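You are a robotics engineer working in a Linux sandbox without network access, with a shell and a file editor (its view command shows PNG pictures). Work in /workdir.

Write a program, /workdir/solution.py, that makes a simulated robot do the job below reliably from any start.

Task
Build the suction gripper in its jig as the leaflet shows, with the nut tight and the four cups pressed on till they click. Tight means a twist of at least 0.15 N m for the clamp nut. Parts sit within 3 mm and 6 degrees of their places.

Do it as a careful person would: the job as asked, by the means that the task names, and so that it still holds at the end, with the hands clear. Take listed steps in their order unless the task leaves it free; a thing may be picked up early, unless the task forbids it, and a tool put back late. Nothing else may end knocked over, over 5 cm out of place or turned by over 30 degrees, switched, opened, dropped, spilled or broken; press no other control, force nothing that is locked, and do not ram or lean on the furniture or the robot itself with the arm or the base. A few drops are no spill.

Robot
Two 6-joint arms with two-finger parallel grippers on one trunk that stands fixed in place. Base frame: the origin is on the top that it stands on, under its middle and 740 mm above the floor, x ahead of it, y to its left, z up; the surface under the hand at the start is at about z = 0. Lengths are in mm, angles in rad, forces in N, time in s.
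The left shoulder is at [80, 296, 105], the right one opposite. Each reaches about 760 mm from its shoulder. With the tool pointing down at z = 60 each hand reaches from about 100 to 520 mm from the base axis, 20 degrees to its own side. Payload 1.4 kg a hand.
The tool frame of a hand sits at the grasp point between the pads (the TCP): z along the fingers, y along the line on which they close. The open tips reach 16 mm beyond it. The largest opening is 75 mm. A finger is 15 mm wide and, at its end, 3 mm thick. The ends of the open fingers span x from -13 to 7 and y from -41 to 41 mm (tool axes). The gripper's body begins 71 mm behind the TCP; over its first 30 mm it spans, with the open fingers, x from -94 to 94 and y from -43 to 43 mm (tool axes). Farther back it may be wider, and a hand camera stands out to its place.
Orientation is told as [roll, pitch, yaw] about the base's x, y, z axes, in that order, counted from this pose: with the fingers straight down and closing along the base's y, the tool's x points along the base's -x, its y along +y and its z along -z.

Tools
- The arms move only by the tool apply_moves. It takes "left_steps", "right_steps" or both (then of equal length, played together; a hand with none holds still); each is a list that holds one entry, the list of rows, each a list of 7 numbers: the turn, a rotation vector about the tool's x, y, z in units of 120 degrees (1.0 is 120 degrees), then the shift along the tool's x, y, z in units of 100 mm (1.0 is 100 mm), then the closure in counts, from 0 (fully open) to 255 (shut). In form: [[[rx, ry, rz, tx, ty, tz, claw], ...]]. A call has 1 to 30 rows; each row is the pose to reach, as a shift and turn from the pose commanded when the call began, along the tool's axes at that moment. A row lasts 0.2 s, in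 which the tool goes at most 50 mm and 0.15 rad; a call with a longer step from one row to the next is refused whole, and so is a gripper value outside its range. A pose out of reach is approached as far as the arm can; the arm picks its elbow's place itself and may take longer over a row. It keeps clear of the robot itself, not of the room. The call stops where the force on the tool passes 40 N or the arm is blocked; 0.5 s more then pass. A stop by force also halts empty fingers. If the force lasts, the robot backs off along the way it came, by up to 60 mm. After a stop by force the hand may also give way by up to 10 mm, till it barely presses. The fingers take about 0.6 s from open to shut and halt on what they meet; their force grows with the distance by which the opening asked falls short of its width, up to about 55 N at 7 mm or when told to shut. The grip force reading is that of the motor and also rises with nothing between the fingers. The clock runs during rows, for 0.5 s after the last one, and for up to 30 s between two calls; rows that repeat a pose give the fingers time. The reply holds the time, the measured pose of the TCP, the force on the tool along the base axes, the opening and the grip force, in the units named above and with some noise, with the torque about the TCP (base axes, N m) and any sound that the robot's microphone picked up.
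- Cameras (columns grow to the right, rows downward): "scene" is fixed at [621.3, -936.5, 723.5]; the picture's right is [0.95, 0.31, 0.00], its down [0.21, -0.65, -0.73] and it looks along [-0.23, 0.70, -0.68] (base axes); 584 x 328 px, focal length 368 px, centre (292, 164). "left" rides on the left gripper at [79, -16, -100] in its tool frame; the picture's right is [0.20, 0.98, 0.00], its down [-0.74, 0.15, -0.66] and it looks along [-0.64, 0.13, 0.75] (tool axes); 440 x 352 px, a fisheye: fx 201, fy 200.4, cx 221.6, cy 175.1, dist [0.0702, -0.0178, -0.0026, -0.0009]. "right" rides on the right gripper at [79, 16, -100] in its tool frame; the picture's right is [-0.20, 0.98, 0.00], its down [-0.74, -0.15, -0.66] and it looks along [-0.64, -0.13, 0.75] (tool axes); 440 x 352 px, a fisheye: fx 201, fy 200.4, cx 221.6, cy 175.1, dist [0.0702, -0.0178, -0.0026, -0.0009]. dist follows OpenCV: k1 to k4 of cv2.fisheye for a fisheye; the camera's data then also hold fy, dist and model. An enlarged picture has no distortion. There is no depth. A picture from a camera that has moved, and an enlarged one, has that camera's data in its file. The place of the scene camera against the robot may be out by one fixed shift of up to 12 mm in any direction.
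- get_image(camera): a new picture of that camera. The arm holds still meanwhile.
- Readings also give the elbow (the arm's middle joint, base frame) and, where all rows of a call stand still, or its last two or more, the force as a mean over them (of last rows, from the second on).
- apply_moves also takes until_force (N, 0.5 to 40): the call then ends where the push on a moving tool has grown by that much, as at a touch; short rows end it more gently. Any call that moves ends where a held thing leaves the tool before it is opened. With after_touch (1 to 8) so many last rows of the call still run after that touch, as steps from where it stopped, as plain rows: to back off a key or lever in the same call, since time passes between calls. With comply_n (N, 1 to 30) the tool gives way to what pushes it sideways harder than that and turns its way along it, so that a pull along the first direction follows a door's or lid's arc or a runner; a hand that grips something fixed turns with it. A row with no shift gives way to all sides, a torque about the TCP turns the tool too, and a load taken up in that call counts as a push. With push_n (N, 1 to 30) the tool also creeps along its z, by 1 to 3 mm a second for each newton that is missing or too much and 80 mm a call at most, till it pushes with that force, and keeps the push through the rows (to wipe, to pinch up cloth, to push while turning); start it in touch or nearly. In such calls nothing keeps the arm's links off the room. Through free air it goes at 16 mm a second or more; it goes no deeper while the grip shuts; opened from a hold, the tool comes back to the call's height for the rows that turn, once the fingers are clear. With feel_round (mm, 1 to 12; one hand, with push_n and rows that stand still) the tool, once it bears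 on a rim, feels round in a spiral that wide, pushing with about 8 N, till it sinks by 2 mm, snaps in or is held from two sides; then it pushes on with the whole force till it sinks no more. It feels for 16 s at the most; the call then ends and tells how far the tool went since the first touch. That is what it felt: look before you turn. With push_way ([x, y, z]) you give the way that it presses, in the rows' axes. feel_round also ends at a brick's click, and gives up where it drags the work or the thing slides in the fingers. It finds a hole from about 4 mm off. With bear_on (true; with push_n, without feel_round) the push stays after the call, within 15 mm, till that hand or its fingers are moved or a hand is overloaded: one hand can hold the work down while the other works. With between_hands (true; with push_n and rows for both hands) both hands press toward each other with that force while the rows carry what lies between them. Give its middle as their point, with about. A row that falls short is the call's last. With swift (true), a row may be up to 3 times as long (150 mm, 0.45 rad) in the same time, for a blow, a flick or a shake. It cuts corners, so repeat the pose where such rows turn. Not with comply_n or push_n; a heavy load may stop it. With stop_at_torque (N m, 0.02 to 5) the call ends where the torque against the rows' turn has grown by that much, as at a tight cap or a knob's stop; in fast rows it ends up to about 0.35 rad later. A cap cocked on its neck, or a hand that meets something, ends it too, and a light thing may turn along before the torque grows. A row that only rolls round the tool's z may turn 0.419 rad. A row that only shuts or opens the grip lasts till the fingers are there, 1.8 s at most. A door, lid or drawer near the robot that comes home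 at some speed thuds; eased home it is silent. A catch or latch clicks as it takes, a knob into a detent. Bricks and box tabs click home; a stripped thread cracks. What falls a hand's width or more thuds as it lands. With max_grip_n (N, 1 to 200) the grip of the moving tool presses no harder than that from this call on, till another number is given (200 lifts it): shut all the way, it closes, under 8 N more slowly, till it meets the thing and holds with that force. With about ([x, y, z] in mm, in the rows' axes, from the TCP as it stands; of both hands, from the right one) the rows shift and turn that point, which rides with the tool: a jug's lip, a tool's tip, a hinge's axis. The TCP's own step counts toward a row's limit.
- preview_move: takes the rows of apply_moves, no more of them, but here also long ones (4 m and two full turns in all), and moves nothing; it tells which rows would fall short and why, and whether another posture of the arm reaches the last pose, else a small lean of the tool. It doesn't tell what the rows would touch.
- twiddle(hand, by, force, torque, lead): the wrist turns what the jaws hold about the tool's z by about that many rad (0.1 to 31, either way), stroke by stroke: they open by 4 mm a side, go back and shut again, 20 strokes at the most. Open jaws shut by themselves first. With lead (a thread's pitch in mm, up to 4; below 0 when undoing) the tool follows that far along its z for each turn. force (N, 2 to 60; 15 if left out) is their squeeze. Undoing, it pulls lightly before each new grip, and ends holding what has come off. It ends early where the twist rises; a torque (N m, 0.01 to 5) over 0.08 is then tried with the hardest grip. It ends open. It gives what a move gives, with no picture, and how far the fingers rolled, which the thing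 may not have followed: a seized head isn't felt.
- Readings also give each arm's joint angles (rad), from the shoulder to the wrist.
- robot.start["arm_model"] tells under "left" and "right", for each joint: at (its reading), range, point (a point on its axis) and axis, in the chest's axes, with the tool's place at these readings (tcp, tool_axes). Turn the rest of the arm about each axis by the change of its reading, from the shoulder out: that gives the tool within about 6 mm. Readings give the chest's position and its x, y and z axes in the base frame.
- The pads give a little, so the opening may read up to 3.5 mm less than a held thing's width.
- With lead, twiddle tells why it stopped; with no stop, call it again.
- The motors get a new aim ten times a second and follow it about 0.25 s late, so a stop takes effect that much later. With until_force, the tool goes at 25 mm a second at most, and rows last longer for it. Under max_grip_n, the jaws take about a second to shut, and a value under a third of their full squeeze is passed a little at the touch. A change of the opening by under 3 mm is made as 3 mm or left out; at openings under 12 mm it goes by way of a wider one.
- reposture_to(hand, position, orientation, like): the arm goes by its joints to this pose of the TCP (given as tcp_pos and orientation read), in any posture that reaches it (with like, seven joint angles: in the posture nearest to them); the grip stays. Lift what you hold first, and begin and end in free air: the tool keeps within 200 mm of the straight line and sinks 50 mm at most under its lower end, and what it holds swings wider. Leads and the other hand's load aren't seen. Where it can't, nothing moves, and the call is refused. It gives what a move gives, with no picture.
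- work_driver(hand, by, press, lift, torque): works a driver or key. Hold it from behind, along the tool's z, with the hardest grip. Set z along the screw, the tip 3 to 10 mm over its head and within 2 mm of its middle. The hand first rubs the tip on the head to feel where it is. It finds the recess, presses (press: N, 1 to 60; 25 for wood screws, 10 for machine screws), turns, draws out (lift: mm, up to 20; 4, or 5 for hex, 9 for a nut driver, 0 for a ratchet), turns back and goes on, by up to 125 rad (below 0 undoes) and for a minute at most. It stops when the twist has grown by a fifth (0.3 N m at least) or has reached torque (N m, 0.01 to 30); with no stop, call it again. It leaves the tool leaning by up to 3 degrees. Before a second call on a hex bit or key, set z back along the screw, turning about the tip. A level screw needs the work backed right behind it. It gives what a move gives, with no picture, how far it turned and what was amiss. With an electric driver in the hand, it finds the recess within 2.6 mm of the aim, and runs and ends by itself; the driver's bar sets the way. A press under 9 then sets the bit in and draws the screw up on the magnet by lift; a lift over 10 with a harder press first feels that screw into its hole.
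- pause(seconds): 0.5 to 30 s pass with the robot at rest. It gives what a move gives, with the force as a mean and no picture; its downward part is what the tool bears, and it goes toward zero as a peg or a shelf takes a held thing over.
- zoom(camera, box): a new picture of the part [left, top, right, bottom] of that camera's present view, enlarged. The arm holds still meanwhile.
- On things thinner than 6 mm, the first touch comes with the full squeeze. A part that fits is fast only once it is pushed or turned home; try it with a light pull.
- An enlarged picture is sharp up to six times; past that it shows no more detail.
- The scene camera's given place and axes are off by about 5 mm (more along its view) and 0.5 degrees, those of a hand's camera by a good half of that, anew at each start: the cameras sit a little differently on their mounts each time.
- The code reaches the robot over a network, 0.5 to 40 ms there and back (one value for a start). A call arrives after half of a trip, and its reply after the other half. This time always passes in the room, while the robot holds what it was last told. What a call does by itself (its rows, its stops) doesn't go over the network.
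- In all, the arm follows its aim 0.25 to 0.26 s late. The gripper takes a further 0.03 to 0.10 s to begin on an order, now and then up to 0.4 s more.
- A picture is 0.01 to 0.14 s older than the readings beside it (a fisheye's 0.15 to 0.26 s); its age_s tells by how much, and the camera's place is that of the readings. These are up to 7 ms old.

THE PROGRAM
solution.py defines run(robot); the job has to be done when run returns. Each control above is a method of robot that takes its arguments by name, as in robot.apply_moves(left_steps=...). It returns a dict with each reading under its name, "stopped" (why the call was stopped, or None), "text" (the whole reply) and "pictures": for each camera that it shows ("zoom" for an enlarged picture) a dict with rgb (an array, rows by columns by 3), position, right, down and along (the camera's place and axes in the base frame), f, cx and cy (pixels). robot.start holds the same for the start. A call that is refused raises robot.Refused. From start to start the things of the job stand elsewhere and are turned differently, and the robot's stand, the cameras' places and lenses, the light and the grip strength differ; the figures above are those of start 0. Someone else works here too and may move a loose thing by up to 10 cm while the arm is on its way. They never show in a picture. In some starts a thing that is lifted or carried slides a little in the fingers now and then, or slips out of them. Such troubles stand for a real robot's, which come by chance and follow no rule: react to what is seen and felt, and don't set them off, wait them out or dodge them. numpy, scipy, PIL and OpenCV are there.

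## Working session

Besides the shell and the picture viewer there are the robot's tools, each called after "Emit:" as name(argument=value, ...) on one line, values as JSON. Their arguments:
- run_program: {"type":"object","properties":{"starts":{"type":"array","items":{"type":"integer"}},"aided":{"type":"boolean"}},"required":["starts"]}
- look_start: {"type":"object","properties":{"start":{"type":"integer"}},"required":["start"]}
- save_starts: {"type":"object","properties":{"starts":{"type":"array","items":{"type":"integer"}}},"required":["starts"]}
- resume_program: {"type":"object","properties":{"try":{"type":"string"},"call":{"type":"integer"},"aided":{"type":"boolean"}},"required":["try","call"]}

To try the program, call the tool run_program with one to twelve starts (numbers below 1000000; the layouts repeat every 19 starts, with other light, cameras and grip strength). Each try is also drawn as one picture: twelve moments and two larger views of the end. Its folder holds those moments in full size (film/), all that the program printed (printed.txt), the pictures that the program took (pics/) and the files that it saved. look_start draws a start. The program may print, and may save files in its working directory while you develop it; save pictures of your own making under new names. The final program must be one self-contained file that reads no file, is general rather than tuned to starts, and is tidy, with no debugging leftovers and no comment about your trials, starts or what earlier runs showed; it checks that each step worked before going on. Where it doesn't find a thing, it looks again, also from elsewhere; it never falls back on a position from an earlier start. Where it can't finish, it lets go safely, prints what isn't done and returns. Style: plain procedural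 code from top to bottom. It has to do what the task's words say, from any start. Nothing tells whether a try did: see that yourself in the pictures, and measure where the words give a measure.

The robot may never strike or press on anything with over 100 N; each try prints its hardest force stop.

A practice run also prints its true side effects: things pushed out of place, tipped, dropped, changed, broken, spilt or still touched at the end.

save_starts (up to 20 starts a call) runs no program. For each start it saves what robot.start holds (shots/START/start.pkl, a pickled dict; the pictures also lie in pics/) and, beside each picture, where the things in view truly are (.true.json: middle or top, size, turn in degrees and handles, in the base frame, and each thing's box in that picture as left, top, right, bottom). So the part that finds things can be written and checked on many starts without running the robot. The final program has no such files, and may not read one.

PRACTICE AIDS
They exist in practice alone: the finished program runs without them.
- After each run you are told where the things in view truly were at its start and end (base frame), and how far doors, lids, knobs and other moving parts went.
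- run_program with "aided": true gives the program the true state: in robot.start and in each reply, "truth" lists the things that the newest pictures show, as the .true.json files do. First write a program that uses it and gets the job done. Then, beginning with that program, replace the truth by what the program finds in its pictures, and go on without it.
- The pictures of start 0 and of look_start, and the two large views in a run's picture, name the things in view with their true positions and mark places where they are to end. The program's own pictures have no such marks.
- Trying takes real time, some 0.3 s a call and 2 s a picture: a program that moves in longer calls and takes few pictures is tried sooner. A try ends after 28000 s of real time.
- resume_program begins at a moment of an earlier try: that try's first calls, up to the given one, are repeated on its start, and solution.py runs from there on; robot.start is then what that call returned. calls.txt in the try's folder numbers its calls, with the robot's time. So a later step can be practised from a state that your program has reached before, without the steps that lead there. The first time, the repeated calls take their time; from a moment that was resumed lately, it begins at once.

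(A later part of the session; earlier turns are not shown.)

```bash
cd /workdir && cat src/70_handle.py
```

```text
# ------------------------------------------------------------ handling parts

ASIDE = [(0, 0)] + [(r * np.cos(2.4 * k), r * np.sin(2.4 * k)) for k, r in enumerate(np.linspace(1.1, 2, 4))]
THREAD = 7.5  # how far the nut has to be screwed down


def middle_of(thing):
    return moved(thing["pose"], KINDS[thing["kind"]]["middle"])


def seen_at(thing, T):
    """Notes a loose part's pose, keeping its own axes as nearly as they were."""
    kind, T = thing["kind"], nearest_twin(thing["kind"], T, thing["pose"])
    resting = on_table(kind, T)
    thing["pose"] = T if is_perched(kind, thing["pose"]) else shift(0, 0, np.clip(T[2, 3] - resting[2, 3], -3, 3)) @ resting


def relocate(hand, picture, thing, reach, farthest):
    """Fits a loose part within reach (mm) of where it was last seen, or else seeks it farther round. Returns whether it shows."""
    kind, hiding = thing["kind"], bodies(hand, but=[thing])
    standing, share, T = refit(picture, kind, at_rest(kind, thing["pose"]), hiding, reach)
    log("   relocate", kind, round(float(standing), 2), round(float(share), 2), T[:3, 3] - thing["pose"][:3, 3], round(wrap(yaw_of(T) - yaw_of(thing["pose"])), 3), round(picture["f"]))  # dev
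    if reach > 20 or share < 0.6: show(kind, picture, [(KINDS[kind]["shape"], T)], hiding)  # dev
    if share > 0.55 or (kind == "spring" and standing > 0.3 and scale_at(picture, T[:3, 3]) < 1):
        seen_at(thing, T)
        return True
    for T in spot(hand, picture, kind, middle_of(thing)[:2], farthest, 1, [thing]):
        log("   lost", kind, T[:2, 3] - thing["pose"][:2, 3])  # dev
        thing.update(pose=T if is_lying(T) else nearest_twin(kind, T, thing["pose"]), strayed=True)
        return True
    return False


def relocate_leaflet(hand, picture):
    """Corrects the leaflet's place, if enough of it shows."""
    leaflet = things("leaflet")[0]
    px = scale_at(picture, leaflet["pose"][:3, 3])
    T, share, count, _ = fit_pose([picture], KINDS["leaflet"]["shape"], leaflet["pose"], [3, 5, 0.5, 0.002, 0.002, 0.005],
                                  bodies(hand, but=[leaflet]), np.geomspace(np.clip(20 * px, 6, 25), 3, 5))
    if share > 0.7 and count > 30:
        log("   leaflet", round(float(share), 2), count, milli(inv(leaflet["pose"]) @ T))  # dev
        leaflet["pose"] = on_table("leaflet", T)
        place_wall()


def review(hand, target):
    """Checks the part under the hand and those round it, which may have been moved. Returns whether it was found."""
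    picture = peek(hand, middle_of(target), 140)
    relocate_leaflet(hand, picture)
    for thing in sorted(things(state="loose"), key=lambda thing: norm(middle_of(thing) - middle_of(target))):
        marks = pixels(picture, corners_of(thing["kind"], thing["pose"]))
        shown = sampled(open_view(picture, bodies(hand, but=[thing])), marks).mean() > 0.6
        if thing is target or (shown and norm(middle_of(thing) - middle_of(target)) < 130):
            if not relocate(hand, picture, thing, 18, 125) and thing is target:
                return False
    return True


def measure(hand, thing):
    """Takes a close-up of a loose part; returns whether it shows.

    Its size in the picture tells how far off it is, and so how high over the table the arm truly is.
    """
    arm, kind = S[hand], thing["kind"]
    picture, hiding = peek(hand, corners_of(kind, thing["pose"]), 16), bodies(hand, but=[thing])
    if thing["strayed"]:
        share, T = refit_strayed(picture, kind, thing["pose"], hiding, [thing])
        if share > 0.6:
            thing["pose"] = T if is_lying(T) else nearest_twin(kind, T, thing["pose"])
    if not relocate(hand, picture, thing, 21, 30):
        return False
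    thing["strayed"], perched = False, is_perched(kind, thing["pose"])
    T, share, _ = fine_fit(picture, kind, thing["pose"], hiding, perched)
    log("   measure", kind, round(float(share), 2), T[:3, 3] - thing["pose"][:3, 3], "z", round(T[2, 3], 2), round(np.degrees(lean_of(T))))  # dev
    show("measure " + kind, picture, [(KINDS[kind]["shape"], T)], bodies(hand, but=[thing]))  # dev
    if share > 0.6:
        seen = inv(picture["pose"]) @ T
        if "rough" not in KINDS[kind] and lean_of(T) < 0.1 and not perched:
            arm["levels"].append([*arm["q"], *seen[:3, 3]])
            learn_errors(hand)
        seen_at(thing, tool_at(hand) @ arm["lens"] @ seen)
    return True


def holding(hand):
    arm = S[hand]
    about = arm["load"] and GRIPS[arm["load"]["kind"]]
    return bool(about) and -5 - about.get("give", 0) < arm["gap"] + 1.5 - about["width"] < 5


def set_gap(hand, gap, squeeze=200):
    """Opens or shuts the fingers; a soft squeeze takes its time."""
    for _ in range(6):
        before = S[hand]["gap"]
        send(hand, [S[hand]["q"]] * (2 if squeeze == 200 else 5), gap, max_grip_n=squeeze)
        if squeeze == 200 or abs(S[hand]["gap"] - before) < 0.5:
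            break


def rise(hand, height):
    return glide(hand, above(hand, tool_at(hand), height, S[hand]["gap"]))


def still_fits(hand, thing, grasp, gap, planned):
    """Whether the tool can go on to a grasp that was planned for another pose of the part."""
    T = at_rest(thing["kind"], thing["pose"]) @ grasp
    change = vector(inv(planned) @ T)
    return norm(change[:3]) < 25 and norm(change[3:]) < 0.3 and effort(hand, T, gap, surroundings(hand, [thing])) < np.inf


def approach(hand, thing, grasp, gap):
    """Holds the hand over a loose part and measures that, from high up and again from just over it.

    Returns whether the tool can go to grasp, in the part's axes.
    """
    T, S["handled"] = thing["pose"] @ grasp, True
    high = 108 - T[2, 3]
    low = corners_of(thing["kind"], thing["pose"])[:, 2].max() + 10 - clearance(T[None], gripper_balls(hand, gap), [])[1][0]
    if not go_to(hand, angles_for(hand, above(hand, T, high, gap)), gap):
        return False
    if not (review(hand, thing) and measure(hand, thing)):
        forget(thing)
        return False
    if not still_fits(hand, thing, grasp, gap, T):
        return False
    T = thing["pose"] @ grasp
    glide(hand, above(hand, T, high, gap))
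    if low < high - 15 and len(thing["failures"]) < 3:
        glide(hand, above(hand, T, low, gap))
        if not (measure(hand, thing) and still_fits(hand, thing, grasp, gap, T)):
            log("SECOND LOOK FAILED", thing["kind"])  # dev
            rise(hand, high - low)
            return False
        log("   second", thing["pose"] @ grasp[:, 3] - T[:, 3])  # dev
        if norm(thing["pose"] @ grasp[:, 3] - T[:, 3]) > 4:
            glide(hand, above(hand, thing["pose"] @ grasp, low, gap))
    return True


def grab(hand, thing, grasp):
    """Comes down on a part, shuts the fingers and lifts it. Returns whether it is held."""
    arm, kind, T = S[hand], thing["kind"], thing["pose"] @ grasp
    glide(hand, above(hand, T, 10, wide_gap(kind)))
    if settle(hand, T, 3, 1.2, PAD[None], rounds=4) > 5:
        log("NOT THERE")  # dev
        rise(hand, 80)
        return False
    sink_to(hand, T[2, 3])
    seen = inv(tool_at(hand)) @ thing["pose"]  # dev
    set_gap(hand, 0, GRIPS[kind].get("squeeze", 200))
    arm["load"], thing["state"] = thing, "held"
    arm["grip"] = arm["taken"] = squared(kind, inv(tool_at(hand)) @ thing["pose"])
    log("   closed", arm["gap"], milli(seen @ grasp), milli(arm["grip"] @ grasp))  # dev
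    if holding(hand):
        rise(hand, 40)
    if not holding(hand):
        log("   NOT HELD", arm["gap"])  # dev
        arm["load"], thing["state"] = None, "loose"
        set_gap(hand, wide_gap(kind))
        rise(hand, 60)
    return holding(hand)


def handiness(hand, thing, poses):
    """How well a part can be got at in each pose, which is best at a middling reach and far from other things; and its room there."""
    middles = (poses @ [*KINDS[thing["kind"]]["middle"], 1])[:, :3]
    room = np.minimum(clearance(poses, load_balls(thing["kind"], np.eye(4)), all_hulls([thing]), 50.0)[0], table_room(middles) + 50)
    return 1.5 * room - np.abs(norm(middles[:, :2] - S[hand]["base"][:2]) - 330), room


def dragged(hand, thing, tool, way):
    """Moves the tool along a way, with the part at its tips, for as long as all stays clear and that helps.

    Returns how much handier the part then lies, the tool's poses, and the part's last pose.
    """
    tools, poses = np.array([shift(4 * k * way) @ tool for k in range(29)]), [thing["pose"]]
    for tip in (tools[:-1] @ [*TIP, 1])[:, :3]:
        lever = (tip - moved(poses[-1], KINDS[thing["kind"]]["middle"])) * [1, 1, 0]
        poses.append(shift(tip + 4 * way) @ turn(2, np.cross(lever, way)[2] / (0.4 * lever @ lever + 50)) @ shift(-tip) @ poses[-1])
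    q, (merit, room) = angles_for(hand, tools), handiness(hand, thing, np.array(poses))
    rooms = np.array([clearance(tools, gripper_balls(hand, 0), surroundings(hand, [thing]), 9.0)[0],
                      np.minimum(own_room(hand, np.nan_to_num(q), 0), 4), np.minimum(room, 5)])
    clear = np.all(rooms > rooms[:, :1] - 1, axis=0) & in_range(q)
    last = merit[:max(np.argmin([*clear, False]), 1)].argmax()
    return merit[last] - merit[0], tools[:last + 1], poses[last]


def rakings(hand, thing, holes):
    """The likeliest of many random ways to move a part with the shut fingertips: by one of its holes, or with none, from behind.

    Returns the cost, the tool's pose and the direction of each.
    """
    dice, T, middle, count = S["dice"], at_rest(thing["kind"], thing["pose"]), middle_of(thing) * [1, 1, 0], 8000
    ways, tilt, roll = turn(2, dice.uniform(0, 2 * np.pi, count))[:, :3, 0], 1.13 * dice.random(count) ** 0.5, dice.uniform(-1.7, 1.7, count)
    heading = np.arctan2(*(middle - S[hand]["base"])[1::-1]) + dice.normal(0, 1, count) * np.maximum(1.2 - tilt, 0.12)
    tools = turn(2, heading) @ turn(1, -tilt) @ DOWN @ turn(2, roll)
    if holes:
        tips, awkward = moved(T, dice.choice(holes, count)), np.abs(roll) + 4 * (tilt < 0.6)  # upright tips may wedge in a hole
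    else:
        behind = dice.uniform(-4, 25, count)
        tips = middle + [0, 0, 4] - ways * (behind + ((middle - corners_of(thing["kind"], T)) @ ways.T).max(0))[:, None]
        awkward = 2 + 3 * np.abs(np.sum(tools[:, :3, 0] * ways, 1)) + behind / 15
    tools[:, :3, 3] = tips - tools[:, :3, :3] @ TIP
    cost = effort(hand, tools, 0, surroundings(hand, [thing] if holes else [])) + tilt + awkward
    able = np.flatnonzero(cost < np.inf)
    promise = handiness(hand, thing, np.array([shift(50 * way) for way in ways[able]]).reshape(-1, 4, 4) @ T)[0]
    return [(cost[k], tools[k], ways[k]) for k in able[np.argsort(cost[able] - promise / 10)[:60]]]


def rake(thing):
    """Draws a part that can't be gripped where it lies to a better place. Returns whether there was a way."""
    hand, T = min(HANDS, key=lambda hand: norm(middle_of(thing)[:2] - S[hand]["base"][:2])), at_rest(thing["kind"], thing["pose"])
    holes = [] if lean_of(T) else GRIPS[thing["kind"]].get("holes", [])
    choices = rakings(hand, thing, []) + (rakings(hand, thing, holes) if holes else [])
    gains = [dragged(hand, thing, tool, way)[0] for _, tool, way in choices]
    best = min((k for k, gain in enumerate(gains) if gain > 12), key=lambda k: choices[k][0] - gains[k] / 15, default=None)
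    if best is None:
        return False
    grasp, way = inv(T) @ choices[best][1], choices[best][2]
    log("rake", thing["kind"], "cost", round(choices[best][0], 1), "gain", round(gains[best]), "tip", moved(choices[best][1], TIP) - middle_of(thing), "way", way, "tilt", round(np.degrees(np.pi - lean_of(choices[best][1]))))  # dev
    if approach(hand, thing, grasp, 0):
        _, path, pose = dragged(hand, thing, thing["pose"] @ grasp, way)
        glide(hand, above(hand, path[0], 14, 0))
        if len(path) > 1 and settle(hand, shift(-way) @ path[0], 5, 1.2, TIP[None], rounds=4) < 4:
            sink_to(hand, path[0, 2, 3])
            follow(hand, np.vstack([S[hand]["q"], angles_for(hand, path[1:])]), lead=bearing(hand, TIP, [0, 0, -2]))
            log("   raked", moved(tool_at(hand), TIP) - moved(path[0], TIP), S[hand]["force"])  # dev
            thing.update(pose=pose, strayed=True)
        rise(hand, 90)
        if not review(hand, thing):
            forget(thing)
    return True


def squared(kind, grip):
    """A part's pose in the tool's axes after the pads have centred it and turned it square to themselves."""
    own = moved(inv(grip), PAD)
    closing = grip[1, :3] * [1, 1, 0]
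    if len(GRIPS[kind]["headings"]) == 2:
        closing = np.round(closing)
    closing = unit(closing)
    pivot = moved(grip, own - closing * (own @ closing))
    R = motion([0, 0, 0, *np.cross(grip[:3, :3] @ closing, [0, 1, 0])])
    return shift(pivot * [1, 0, 1]) @ R @ shift(-pivot) @ grip


def let_go(hand, state, pose):
    """Opens the fingers and lifts them clear of the part, which is now at pose."""
    arm, thing = S[hand], S[hand]["load"]
    set_gap(hand, narrow_gap(thing["kind"]))
    arm["load"] = None
    thing.update(state=state, pose=pose)
    rise(hand, max(corners_of(thing["kind"], pose)[:, 2].max() + 32 - tool_at(hand)[2, 3], 25))
    reset_aim(hand)


def put(hand, place):
    """Sets the held part down on the table."""
    arm, kind = S[hand], S[hand]["load"]["kind"]
    places = twins(kind, place)
    cost = effort(hand, shift(0, 0, 3) @ places @ inv(arm["grip"]), wide_gap(kind), surroundings(hand))
    place = places[cost.argmin()]
    if cost.min() == np.inf or not go_to(hand, angles_for(hand, above(hand, place @ inv(arm["grip"]), 60, arm["gap"]))) or not holding(hand):
        return False
    check_grip(hand, peek(hand, corners_of(kind, tool_at(hand) @ arm["grip"]), 25))
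    T = place @ inv(arm["grip"])
    glide(hand, above(hand, T, 4, arm["gap"]))
    glide(hand, shift(0, 0, -2) @ T, step=3)
    log("   put", milli(inv(T @ arm["grip"]) @ tool_at(hand) @ arm["grip"]))  # dev
    let_go(hand, "loose", on_table(kind, tool_at(hand) @ arm["grip"]))
    return True


def built_shape():
    jig = S["jig"]["pose"]
    return KINDS["jig"]["shape"] + [part for thing in things(state="built") if thing["kind"] != "spring"
                                    for part in placed(KINDS[thing["kind"]]["shape"], inv(jig) @ thing["pose"])]


def check_grip(hand, picture):
    """Measures how the held part sits in the fingers.

    Unless the picture clearly shows that it has slid or turned, it still sits nearly as it was taken.
    """
    arm, kind, tool = S[hand], S[hand]["load"]["kind"], tool_at(hand)
    if arm["gap"] < GRIPS[kind]["width"] - 5:  # it is squeezed out of shape
        return
    hiding, known, shape = bodies(hand, but=[arm["load"]]), tool @ arm["taken"], KINDS[kind]["shape"]
    pad, play = shift(moved(tool, PAD)) @ turn(2, np.arctan2(-tool[0, 1], tool[1, 1])), np.array(GRIPS[kind]["play"])
    depths = np.arange(3, corners_of(kind, known)[:, 2].max() - moved(tool, TIP)[2], 3)
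    turns = [pad @ turn(axis, k * play[3 + axis]) @ inv(pad) for axis in np.flatnonzero(play[3:] > 0.05) for k in (1, -1, 2, -2)]
    coarse = fit_pose([picture], shape, known, play, hiding, narrowing(picture, kind, known, 4), pad)[0]
    slid, merit = known, 0.0
    for start in [tool @ arm["grip"], coarse, *np.array([shift(0, 0, -depth) for depth in (*depths, -3, -6)] + turns) @ known]:
        if merit < 0.7:
            fit = fit_pose([picture], shape, start, play, hiding, [], pad, finish=narrowing(picture, kind, known, 2.5))
            slid, merit = fit[:2] if fit[1] > merit + 0.1 else (slid, merit)
    T, share, _, _ = fit_pose([picture], shape, known, [0.25, 0.15, 0.25, 0.002, 0.003, 0.003], hiding, [], pad,
                              0.5 * vector(inv(pad) @ slid @ inv(known) @ pad), finish=narrowing(picture, kind, known, 1.3))
    log("   loose", round(float(merit), 2), milli(inv(pad) @ slid @ inv(known) @ pad))  # dev
    S["loose"] = merit, share, milli(inv(pad) @ slid @ inv(known) @ pad)  # dev
    if merit > max(share + 0.15, 0.5):
        log("SLID", kind, round(float(share), 2), round(float(merit), 2), milli(inv(pad) @ slid @ inv(known) @ pad))  # dev
        T, share, arm["taken"] = slid, merit, inv(tool) @ nearest_twin(kind, slid, known)
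    log("   in hand", round(float(share), 2), milli(inv(pad) @ T @ inv(known) @ pad), round(picture["f"]))  # dev
    if share > 0.5:
        arm["grip"] = inv(tool) @ nearest_twin(kind, T, known)


def seat_in(hand, picture, seat):
    """Measures the jig, with what is built in it, in a picture. Returns the seat as this arm now sees it."""
    jig, px = S["jig"]["pose"], scale_at(picture, seat[:3, 3])
    hiding = bodies(hand, but=[S["jig"], *[thing for thing in things(state="built") if thing["kind"] != "spring"]])
    seen, share, count, doubt = fit_pose([picture], built_shape(), jig, [2, 2, 0.7, 0.003, 0.003, 0.006], hiding,
                                         [max(3 * px, 5), max(1.5 * px, 4)], shift(seat[:3, 3]), finish=[max(px, 3), 2.5])
    log("   jig", round(float(share), 2), count, milli(inv(shift(seat[:3, 3])) @ seen @ inv(jig) @ shift(seat[:3, 3])), np.sqrt(np.diag(doubt))[:3])  # dev
    S["seen"] = seen  # dev
    return seen @ inv(jig) @ seat if share > 0.4 and count > 15 else seat


def aim_at(hand, seat):
    """Measures the held part and the jig in one picture. Returns the seat as this arm now sees it."""
    arm, kind = S[hand], S[hand]["load"]["kind"]
    picture = peek(hand, np.vstack([corners_of(kind, tool_at(hand) @ arm["grip"]), moved(seat, GRIPS[kind]["keys"])]), 14)
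    check_grip(hand, picture)
    seen = seat_in(hand, picture, seat)
    show("aim " + kind, picture, [(built_shape(), S["seen"]), (KINDS[kind]["shape"], tool_at(hand) @ arm["grip"])], [(fingers(arm["gap"]), tool_at(hand))])  # dev
    return seen


def inspect(hand, thing):
    """Looks at a part that has been let go in its seat. Returns how far it stands over that; None if it doesn't show there."""
    kind, seat = thing["kind"], thing["pose"]
    for margin in (25, 50, 80):
        picture = peek(hand, corners_of(kind, seat), margin)
        seen, hiding, best = seat_in(hand, picture, seat), bodies(hand, but=[thing]), (None, 0.0)
        for height in [0, -2, *np.arange(3, GRIPS[kind]["entry"] + 1, 3)]:
            if best[1] < 0.7:
                fit = fit_pose([picture], KINDS[kind]["shape"], shift(0, 0, height) @ seen, [1, 1, 2, 0.01, 0.01, 0.02], hiding, [],
                               finish=narrowing(picture, kind, seen, 2.5))
                best = fit[:2] if fit[1] > best[1] + 0.15 else best
        if best[1] > 0: log("   inspect", kind, round(float(best[1]), 2), milli(inv(seen) @ best[0]))  # dev
        show("inspect " + kind, picture, [(KINDS[kind]["shape"], best[0] if best[1] else seen)], hiding)  # dev
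        if best[1] > 0.5 and ((inv(seen) @ best[0])[2, 3] < 3 or margin == 80):
            return (inv(seen) @ best[0])[2, 3]
        rise(hand, 15)
    return None


def over(hand, seat):
    """Where the held part is, in the axes of its seat."""
    return inv(seat) @ tool_at(hand) @ S[hand]["grip"]


def line_up(hand, seat, aside):
    """Holds the part just over its seat, so that sinking brings it to the mouth.

    Returns the seat as the arm sees it; None if the part is gone or can't be brought there.
    """
    arm, about = S[hand], GRIPS[S[hand]["load"]["kind"]]
    for look in range(4):
        if not holding(hand):
            return None
        seen = aim_at(hand, seat)
        meeting, keys = shift(*aside, about["entry"] - 0.5) @ seen @ inv(arm["grip"]), moved(arm["grip"], about["keys"])
        log("   miss", round(miss_of(hand, meeting, keys), 2))  # dev
        if look == 3 or (look and miss_of(hand, meeting, keys) < 0.5 + 0.2 * look):
            break
        if look == 0:
            glide(hand, shift(0, 0, 12) @ meeting, step=8)
        settle(hand, meeting, 7, 0.5, keys)
    log("   hover", milli(over(hand, seen)), arm["force"])  # dev
    return seen if miss_of(hand, meeting, keys) < 2.5 else None


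def work_down(hand, seen, height):
    """Lets the part down to a height over its seat, shaking it where it catches. Returns whether it got there."""
    sides = [1.3, 2.0, 2.6]
    while holding(hand) and norm(over(hand, seen)[:2, 3]) < 6:
        before = over(hand, seen)[2, 3]
        if before <= height or not sides:
            return before <= height
        wiggle(hand, S[hand]["grip"][:3, 3], 2.5, sides[0], 150)
        log("   wiggled", milli(over(hand, seen)), S[hand]["force"])  # dev
        if over(hand, seen)[2, 3] > before - 1:
            sides.pop(0)
    return False


def lower_in(hand, seen):
    """Lowers a part that is lined up. Returns whether it is home, or for the nut, on its thread."""
    arm, kind = S[hand], S[hand]["load"]["kind"]
    entry = GRIPS[kind]["entry"]
    sink(hand, over(hand, seen)[2, 3] - entry + 6)
    log("   sunk", milli(over(hand, seen)), arm["force"])  # dev
    if kind == "nut":
        wiggle(hand, arm["grip"][:3, 3], 2.5, 1.3, 150)
        log("   wiggled", milli(over(hand, seen)), arm["force"])  # dev
        return abs(over(hand, seen)[2, 3] - THREAD) < 2.5 and norm(over(hand, seen)[:2, 3]) < 4
    if not work_down(hand, seen, entry - 4):
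        return False
    glide(hand, shift(0, 0, -3) @ seen @ inv(arm["grip"]), step=4)
    log("   down", milli(over(hand, seen)), arm["force"])  # dev
    return work_down(hand, seen, 3.5 if kind == "cup" else 2)


def insert(hand, seat):
    """Puts the held part into its seat. Returns the seat as the arm sees it, if the part is home."""
    arm, kind = S[hand], S[hand]["load"]["kind"]
    entry = GRIPS[kind]["entry"]
    cost = seating_effort(arm["load"], shift(0, 0, 3) @ twins(kind, seat) @ inv(arm["grip"]))
    seat = twins(kind, seat)[cost.argmin()]
    if cost.min() == np.inf or not go_to(hand, angles_for(hand, above(hand, shift(0, 0, entry) @ seat @ inv(arm["grip"]), 30, arm["gap"]))):
        return None
    for aside in ASIDE:
        seen = line_up(hand, seat, aside)
        if seen is None or lower_in(hand, seen):
            return seen
        log("RETRY", kind)  # dev
        glide(hand, shift(0, 0, entry + 15 - over(hand, seen)[2, 3]) @ tool_at(hand), step=8)
    return None
```

```bash
cd /workdir && cat src/75_fasten.py src/80_job.py src/60_plan.py
```

```text
# ---------------------------------------------------------- the nut, the cups

PITCH = 1.25


def circle(hand, seat, height, drop=0.0):
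    """Joint angles that take the upright tool clockwise round the nut, as far as the wrist allows."""
    way = seat[:2, 3] - S[hand]["base"][:2]
    turns, hold = np.linspace(-2, 2, 33), GRIPS["nut"]["holds"][0][2]
    tools = np.array([upright(*seat[:2, 3], np.arctan2(way[1], way[0]) - a, seat[2, 3] + hold + height - drop * a / 4)
                      @ DOWN @ shift(-PAD + [1.5, 0, 0]) for a in turns])
    path = angles_for(hand, tools)
    room, _ = clearance(tools, gripper_balls(hand, 45), surroundings(hand, things(state="built") + [S["jig"]]))
    return path[in_range(path, 0.05) & (room > 5)]


def twist_home(hand):
    """Twists the nut with over twice what is asked. Returns whether it stands still under that."""
    arm = S[hand]
    set_gap(hand, 0)
    for _ in range(14):
        q = arm["q"]
        order = q + bearing(hand, PAD, [0, 0, 0], -620)
        send(hand, [*np.linspace(q, order, 3), *[order] * 4])
        log("   twist", (arm["q"] - q) * 1000, arm["torque"], arm["gap"])  # dev
        tight = abs(arm["q"][5] - q[5]) < 0.012 and abs(arm["torque"][2]) > 0.2 and holding(hand)
        if tight or arm["q"][5] > 1.9:
            break
    send(hand, [arm["q"]] * 2)
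    return tight


def tighten(hand, seat):
    """Screws the held nut down, stroke by stroke. Returns whether it is tight."""
    arm, height, snug = S[hand], THREAD, False
    for _ in range(20):
        if snug and twist_home(hand):
            return True
        set_gap(hand, 0, 18)
        if not holding(hand):
            return False
        path, heading, before = circle(hand, seat, height + 0.5, PITCH * 4 / (2 * np.pi)), yaw_of(tool_at(hand)), len(S["heard"])
        follow(hand, np.vstack([arm["q"], path[path[:, 5] > arm["q"][5] + 0.05]]), lead=bearing(hand, PAD, [0, 0, -2]), stop_at_torque=0.2)
        height = max(height - PITCH * ((heading - yaw_of(tool_at(hand)) + 0.3) % (2 * np.pi) - 0.3) / (2 * np.pi), 0)
        snug = "torque grew" in S["heard"][before:] or height == 0
        log("   stroke", round(height, 1), snug, arm["gap"], moved(inv(seat) @ tool_at(hand), PAD), arm["torque"])  # dev
        if not snug or arm["q"][5] > 1.3:
            set_gap(hand, 42)
            path = circle(hand, seat, height + 0.5)[::-1]
            follow(hand, np.vstack([arm["q"], path[path[:, 5] < arm["q"][5]]]))
    return False


def press_home(hand, since):
    """Pushes the held cup down, harder each time. Returns whether it has clicked."""
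    arm = S[hand]
    for push in (19, 26, 32, 36):
        q = arm["q"]
        down = q + lag(q, SHOULDER) + bearing(hand, arm["grip"][:3, 3], [0, 0, -push])
        send(hand, [*np.linspace(q, down, 4)[1:], down, down, *np.linspace(down, q, 3)[1:], q])
        if re.search("snap|click", S["heard"][since:]):
            return True
    return False


# ------------------------------------------------------------------ the job

def seats():
    """Each part's place in the jig, in the leaflet's order; of two like places, the farther one comes first."""
    jig, base = S["front"], S[S["main"]]["base"]
    posts = sorted(SEATS, key=lambda xy: -norm(moved(jig, [*xy, 0]) - base))
    order = [("hub", 0, 0, FLOOR), *[("stem", x, y, FLOOR) for x, y in posts], ("long arm", 0, 0, 32.5), ("short arm", 0, 0, 32.5),
             ("ejector", 0, 0, 48.5), ("nut", 0, 0, 70.5), *[("spring", x, y, 48.5) for x, y in posts], *[("cup", x, y, 72.5) for x, y in posts]]
    return [(kind, jig @ shift(x, y, z)) for kind, x, y, z in order]


def fit_in(hand, seat):
    """Seats the held part, makes it fast if it needs that, and lets go. Returns whether it sits there."""
    arm, thing, since = S[hand], S[hand]["load"], len(S["heard"])
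    kind, seen = thing["kind"], insert(hand, seat)
    if seen is None or (kind == "nut" and not tighten(hand, seen)) or (kind == "cup" and not press_home(hand, since)):
        return False
    seat = nearest_twin(kind, seat, seen)
    grasp = inv(seat) @ tool_at(hand)
    let_go(hand, "built", seat)
    height = inspect(hand, thing)
    if height is None or height > 3: log("INSPECT FAILED", height)  # dev
    if height is None:
        forget(thing)
    elif height > 3 and kind not in ("nut", "cup"):
        thing["pose"] = shift(0, 0, height) @ seat
        grab(hand, thing, grasp)
    return height is not None and height <= 3


def unload(hand):
    """Frees a hand after a step that failed: it sets its part down, or strikes it off if that has been dropped."""
    arm, thing = S[hand], S[hand]["load"]
    log("UNLOAD", thing["kind"], arm["gap"])  # dev
    checkpoint("unload")  # dev
    rise(hand, max(110 - tool_at(hand)[2, 3], GRIPS[thing["kind"]]["entry"] + 15))
    for place in resting_places(thing, 12, rest_of(thing["kind"], thing["pose"]))[0]:
        if not holding(hand) or put(hand, place):
            break
    if arm["load"] and not holding(hand):
        thing["pose"], arm["load"] = tool_at(hand), None
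        forget(thing)
        set_gap(hand, 75)


def first_step(parts, seat):
    """The first of these parts for which there is a plan, and its first step."""
    return next(((thing, step) for thing in parts for step in [plan(thing, seat)] if step), (None, None))


def neighbours(part):
    """The loose parts that may hem in a part, the nearest first."""
    gaps = [(min(distances(corners_of(thing["kind"], thing["pose"]), one).min() for one in hulls_of(part)), thing)
            for thing in things(state="loose") if thing is not part and thing["kind"] in GRIPS]
    return [thing for gap, thing in sorted(gaps, key=lambda pair: pair[0]) if gap < 80]


def bring(kind, seat):
    """Brings one part to its seat. Returns whether it is there."""
    for _ in range(14):
        if not things(kind, "loose"):
            search([kind])
        loose = sorted(things(kind, "loose"), key=lambda thing: norm(thing["pose"][:2, 3] - S[S["main"]]["base"][:2]))
        thing, step = first_step(loose, seat)
        if step is None and loose and plan(loose[0], seat, neighbours(loose[0])):
            thing, step = first_step(neighbours(loose[0]), None)
        if step is None and any(rake(thing) for thing in loose):
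            continue
        if step is None:
            return False
        hand, grasp, place = step
        if not (approach(hand, thing, grasp, wide_gap(kind)) and grab(hand, thing, grasp)):
            thing["failures"].append(hand)
            continue
        checkpoint("held " + kind)  # dev
        if place is not None:
            put(hand, place)
        elif fit_in(hand, seat):
            return True
        if S[hand]["load"]:
            unload(hand)
        if thing["state"] == "built":
            break
    return False


def build():
    """Brings all parts to their seats. Returns what is left undone, if anything."""
    order = seats()
    for step, (kind, seat) in enumerate(order):
        if step < len(things(state="built")): continue  # dev
        checkpoint("before %d %s" % (step, kind))  # dev
        if not bring(kind, seat):
            return "these parts are not in place: " + ", ".join(kind for kind, _ in order[step:])


def withdraw():
    """Sets down whatever is still held, and parks both arms clear of the work."""
    for hand in sorted(HANDS, key=lambda hand: hand != S["working"]):
        if S[hand]["load"]:
            unload(hand)
        if not S[hand]["load"] and norm(S[hand]["q"] - S[hand]["rest"]) > 0.2:
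            travel(hand, S[hand]["rest"], 75)


def run(robot):
    robot = Counted(robot)  # dev
    begin(robot)
    try:
        undone = survey() or build()
    except robot.Refused as refusal:
        undone = "the robot refused a move: %s" % refusal
    checkpoint("end")  # dev
    with contextlib.suppress(robot.Refused):
        withdraw()
    print("Not done: " + undone if undone else "The gripper is built.")


# ------------------------------------------------------- choosing how to hold

PAD = np.array([-0.5, 0, 7.0])  # the middle of the pads' grip, in the tool's axes
TIP = np.array([4.0, 0, 15.0])
ALL_ROUND = np.radians(np.arange(0, 360, 15))
TILTS = np.radians([0, 12, 24, 35, 45, 52])
# the tilt (degrees) and the loss of depth of grips for hard places, and of those on round parts at the end of the arm's reach
STRETCHES = [(-12, 0), (-24, 0), (-36, 0), (-24, 6), (-12, 6), (0, 6), (12, 6), (24, 6), (36, 6), (48, 6), (53, 6)]
FARTHEST = list(itertools.product((50, 52, 54, 55, 56, 57, 58, 60, 62, 65), (0, 2, 4, 6, 9)))

FIRM, SNUG = (2, 1, 4, 0.015, 0.04, 0.02), (0.6, 0.4, 3, 0.005, 0.01, 0.005)

# width: between the pads; holds: the points to grip; spare: points to grip where those can't be reached;
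# headings: where the fingers' back edges may point; play: how far a part may shift and turn in the fingers;
# entry: how far above its seat it first meets what takes it; keys: the points that have to meet their mates;
# holes: where the fingertips can catch it to draw it nearer.
GRIPS = {
    "hub": dict(width=14, holds=[(0, 0, 42)], spare=[(0, 0, 52)], headings=ALL_ROUND, play=(2, 1, 4, 0.015, 0.04, 0.07),
                entry=12.5, keys=[(25, 25, 0), (-25, -25, 0)]),
    "stem": dict(width=10, holds=[(0, 0, 42)], spare=[(0, 0, 55)], headings=ALL_ROUND, play=FIRM, entry=12.5, keys=[(0, 0, 0)]),
    "long arm": dict(width=24, holds=[(-23, 0, 13), (23, 0, 13)], headings=[0, np.pi], play=(2, 1, 4, 0.015, 0.06, 0.02),
                     entry=49, keys=[(95, 0, 0), (-95, 0, 0)], holes=[(95, 0, 13), (-95, 0, 13)]),
    "short arm": dict(width=24, holds=[(0, y, 13) for y in (-32, -26, 26, 32)], headings=[np.pi / 2, -np.pi / 2],
                      play=(2, 1, 4, 0.015, 0.06, 0.02), entry=49, keys=[(0, 60, 0), (0, -60, 0)], holes=[(0, 60, 13), (0, -60, 13)]),
    "ejector": dict(width=48, holds=[(0, 0, 14)], headings=[0, np.pi], play=FIRM, entry=31, keys=[(0, 17, 0), (0, -17, 0)],
                    holes=[(0, 0, 19)]),
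    "nut": dict(width=30, holds=[(0, 0, 14)], spare=[(0, 0, 9)], headings=ALL_ROUND, play=SNUG, entry=9, keys=[(0, 0, 0)],
                holes=[(0, 0, 16)]),
    "spring": dict(width=16, holds=[(0, 0, 15)], spare=[(0, 0, 21)], headings=ALL_ROUND, play=SNUG, entry=33, keys=[(0, 0, 0)]),
    "cup": dict(width=40, squeeze=18, give=12, holds=[(0, 0, 22)], spare=[(0, 0, z) for z in (18, 20, 25, 28, 31)], headings=ALL_ROUND,
                play=(2, 1.5, 3, 0.07, 0.1, 0.02), entry=9, keys=[(0, 0, 0)], holes=[(0, 0, 26)]),
}


def wide_gap(kind):
    return min(GRIPS[kind]["width"] + 17, 75)


def narrow_gap(kind):
    return GRIPS[kind]["width"] + 9


def grasp_at(hold, headings, tilt, loss):
    """Tool poses in a part's axes; loss says how much less deep the part sits between the pads."""
    return shift(*hold) @ turn(2, headings) @ turn(1, -tilt) @ DOWN @ shift(-PAD - [0, 0, loss])


def grasps(kind):
    """Tool poses on a standing part, as (class, turn about the part's axis); how awkward each class is; and which are plain.

    A round part is held alike from all sides, so one class has them all. Only a plain grip will do for seating a part.
    """
    about, top, poses, awkward = GRIPS[kind], corners_of(kind, np.eye(4))[:, 2].max(), [], []
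    groups = [[heading] for heading in about["headings"]] if KINDS[kind]["folds"] else [about["headings"]]
    plain = [(hold, tilt, 0) for hold in about["holds"] for tilt in TILTS]
    rare = [(hold, np.radians(tilt), loss) for hold in about["holds"] + about.get("spare", [])
            for tilt, loss in STRETCHES + FARTHEST * ("spare" in about)]
    for (hold, tilt, loss), headings in itertools.product(plain + rare, groups):
        depth = PAD[2] + loss - (top - hold[2]) * np.cos(tilt)  # a part whose top is at the fingers' very ends squirts out
        if depth < 13.2:
            poses.append(grasp_at(hold, headings, tilt, loss))
            awkward.append(((tilt - 0.21) / 0.3) ** 2 + norm(np.array(hold[:2])) / 30 + loss + abs(hold[2] - about["holds"][0][2]) / 8
                           + 3 * max(depth - 8, 0))
    return np.array(poses), np.array(awkward), np.arange(len(poses)) < len(plain) * len(groups)


def clears_table(kind, tools):
    lowest = clearance(tools.reshape(-1, 4, 4), gripper_balls(S["main"], wide_gap(kind)), [])[1]
    return (lowest.reshape(tools.shape[:-2]) > 1.5) & (tools[..., 2, 2] < -0.42)


def fallen_grasps(kind, rest):
    """The same for a part that has fallen over; any grip is plain that keeps clear of the table and of the part's wider end."""
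    about, headings = GRIPS[kind], ALL_ROUND[::12 if is_lying(rest) else 2]
    choices = list(itertools.product(about["holds"] + about["spare"], np.radians(np.arange(-178, 180, 4)), (0, 3, 6)))
    poses = np.array([grasp_at(hold, headings, tilt, loss) for hold, tilt, loss in choices])
    room, _ = clearance(poses[:, 0], gripper_balls(S["main"], about["width"] + 2), KINDS[kind]["hulls"])
    able = (room > 0) & clears_table(kind, rest @ poses).any(1)
    return poses[able], np.array([0.5 * loss for _, _, loss in choices])[able], able[able]


def effort(hand, tools, gap, hulls, rise=0.0):
    """How hard it is to put the open gripper at each pose, coming from rise (mm) above; inf where it can't be done."""
    flat = tools.reshape(-1, 4, 4)
    q, cost = angles_for(hand, flat), np.full(len(flat), np.inf)
    able = np.flatnonzero(in_range(q, 0.02) & in_range(angles_for(hand, backed(flat, rise))) & (flat[:, 2, 2] < -0.4))
    balls, rooms, own = gripper_balls(hand, gap), np.full(len(flat), 20.0), np.full(len(flat), 20.0)
    for height in (0, 25, 55):
        if len(able):
            poses = backed(flat[able], height)
            room, lowest = clearance(poses, balls, hulls, 20.0)
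            angles = angles_for(hand, poses)
            own[able] = np.minimum(own[able], own_room(hand, np.where(np.isnan(angles), q[able], angles), gap))
            rooms[able] = np.minimum(rooms[able], room)
            able = able[(rooms[able] > 1.5) & (own[able] > -4) & (lowest > 1.2)]
    strain = 1.5 * q[able, 4] ** 2 + 0.15 * q[able, 5] ** 2 + 3 * np.maximum(1 - q[able, 2], 0) + 2 * np.maximum(q[able, 2] - 2.3, 0)
    cost[able] = strain + 5 * np.exp(-np.minimum(rooms, own + 1.5)[able] / 5) + 6 * np.maximum(-own[able], 0)
    return cost.reshape(tools.shape[:-2])


def can_press(hand, tools, force):
    """Whether the arm may be ordered so far beyond each pose that it presses down with a force."""
    q = np.nan_to_num(angles_for(hand, tools.reshape(-1, 4, 4)))
    orders = q - force * np.array([jacobian(hand, one)[2] for one in q]) / STIFFNESS
    return (in_range(orders, -0.03) & (own_room(hand, orders, 40) > 0)).reshape(tools.shape[:-2])


def seating_effort(thing, tools):
    """How hard it is for the main hand to seat a part with the tool at each pose."""
    main, kind = S["main"], thing["kind"]
    cost = effort(main, tools, narrow_gap(kind), surroundings(main, [thing]), GRIPS[kind]["entry"] + 12)
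    if kind == "nut":
        cost[tools[..., 2, 2] > -0.995] = np.inf  # the hand has to turn it about its own axis
    if kind == "cup":
        cost[tools[..., 2, 2] > -0.78] += 6  # a slanting wrist gives way under the push
        cost[~can_press(main, tools, 30)] = np.inf
    return cost


def table_room(points):
    """How far points lie inside that part of the table, round the jig, which is surely not near its edge."""
    local = moved(inv(things("wall")[0]["pose"]), np.vstack([S["jig"]["pose"][:3, 3], points]))
    return np.minimum(local[1:, 1] + 722, 480 - np.abs(local[1:, 0] - local[0, 0]))


def resting_places(thing, count, rest):
    """Poses on free parts of the table at which a part can be set down for a new grip, and how cramped each is."""
    poses = np.array([upright(*place) for place in S["dice"].uniform([60, -560, -np.pi], [520, 560, np.pi], (40 * count, 3))])
    reach = norm(poses[:, :2, 3] - S[S["main"]]["base"][:2])
    poses = poses[(table_room(poses[:, :3, 3]) > 0) & (reach > 170) & (reach < 500)]
    room, _ = clearance(poses, load_balls(thing["kind"], rest), all_hulls([thing]), 40.0)
    poses, room = poses[room > 14], room[room > 14]
    return poses[:count] @ rest, 2 * np.exp(-room[:count] / 20)


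def righting_effort(hand, thing, tools):
    """For each grip on a fallen part: how hard it is to set it down so that it stands, or lies if it was upside down; and where."""
    kind = thing["kind"]
    leans = np.outer((0, 0.1, 0.2, 0.3) if is_lying(thing["pose"]) else (1.5, 1.7, 1.85), (1, -1)).ravel()
    tips = np.array([tipped(kind, lean) for lean in leans])
    choice = clears_table(kind, tips[:, None] @ tools).argmax(0)
    poses, tight = resting_places(thing, 150, tips[0])
    places = poses[:, None] @ inv(tips[0]) @ tips[choice]
    cost = effort(hand, places @ tools, wide_gap(kind), surroundings(hand, [thing])) + 2 * tight[:, None] + choice // 2
    return cost.min(0), list(places[cost.argmin(0), np.arange(len(tools))])


def plan(thing, seat, ignored=()):
    """The first step of the best way to bring a part to its seat, by way of the table if need be; with no seat, to move it aside.

    Returns the hand, the tool's pose on the part, and where to set it down (None for the seat); or None.
    """
    kind, rest = thing["kind"], rest_of(thing["kind"], thing["pose"])
    tools, awkward, plain = fallen_grasps(kind, rest) if lean_of(rest) else grasps(kind)
    hulls, onward, places = {hand: surroundings(hand, [thing, *ignored]) for hand in HANDS}, {}, {}
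    taking = {hand: effort(hand, at_rest(kind, thing["pose"]) @ tools, wide_gap(kind), hulls[hand])
              + thing["failures"].count(hand) * S["dice"].uniform(0.5, 3, tools.shape[:2]) for hand in HANDS}
    costs = np.array([taking[hand].min(1) + awkward for hand in HANDS])
    if costs.min() == np.inf:
        log("plan", kind, thing["pose"][:2, 3], "no grip")  # dev
        return None
    useful = plain | np.any(costs < np.sort(costs)[:, :30].max(1, keepdims=True), axis=0)
    tools, awkward, plain, taking = tools[useful], awkward[useful], plain[useful], {hand: taking[hand][useful] for hand in HANDS}
    for hand in HANDS:
        onward[hand], places[hand] = np.full(len(tools), np.inf), [None] * len(tools)
        if lean_of(rest):
            onward[hand], places[hand] = righting_effort(hand, thing, tools[:, 0])
        elif hand == S["main"] and seat is not None:
            onward[hand][plain] = seating_effort(thing, twins(kind, seat)[:, None] @ tools[plain, 0]).min(0)
        onward[hand] += awkward
    if min((taking[hand].min(1) + onward[hand]).min() for hand in HANDS) > 5:
        poses, tight = resting_places(thing, 60 if KINDS[kind]["folds"] or is_lying(rest) else 25, rest)
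        resting = {hand: effort(hand, poses[:, None, None] @ tools, wide_gap(kind), hulls[hand]).min(2) for hand in HANDS}
        for _ in range(3 if len(poses) else 0):
            ahead = tight + (0 if seat is None else 3 + np.min([(resting[hand] + onward[hand]).min(1) for hand in HANDS], axis=0))
            for hand in HANDS:
                through = resting[hand] + ahead[:, None] + 0.3 * awkward
                for k in np.flatnonzero(through.min(0) < onward[hand]):
                    onward[hand][k], places[hand][k] = through[:, k].min(), poses[through[:, k].argmin()]
    totals = {hand: taking[hand] + onward[hand][:, None] for hand in HANDS}
    hand = min(HANDS, key=lambda hand: totals[hand].min())
    k, side = np.unravel_index(totals[hand].argmin(), totals[hand].shape)
    log("plan", kind, thing["pose"][:2, 3], hand, "cost", round(totals[hand].min(), 1), "tilt", round(np.degrees(np.pi - lean_of(thing["pose"] @ tools[k, side]))), "to", None if places[hand][k] is None else places[hand][k][:2, 3], *(["FALLEN", round(np.degrees(lean_of(rest))), "->", round(np.degrees(lean_of(places[hand][k])))] if lean_of(rest) else []))  # dev
    return (hand, tools[k, side], places[hand][k]) if totals[hand].min() < np.inf else None
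```

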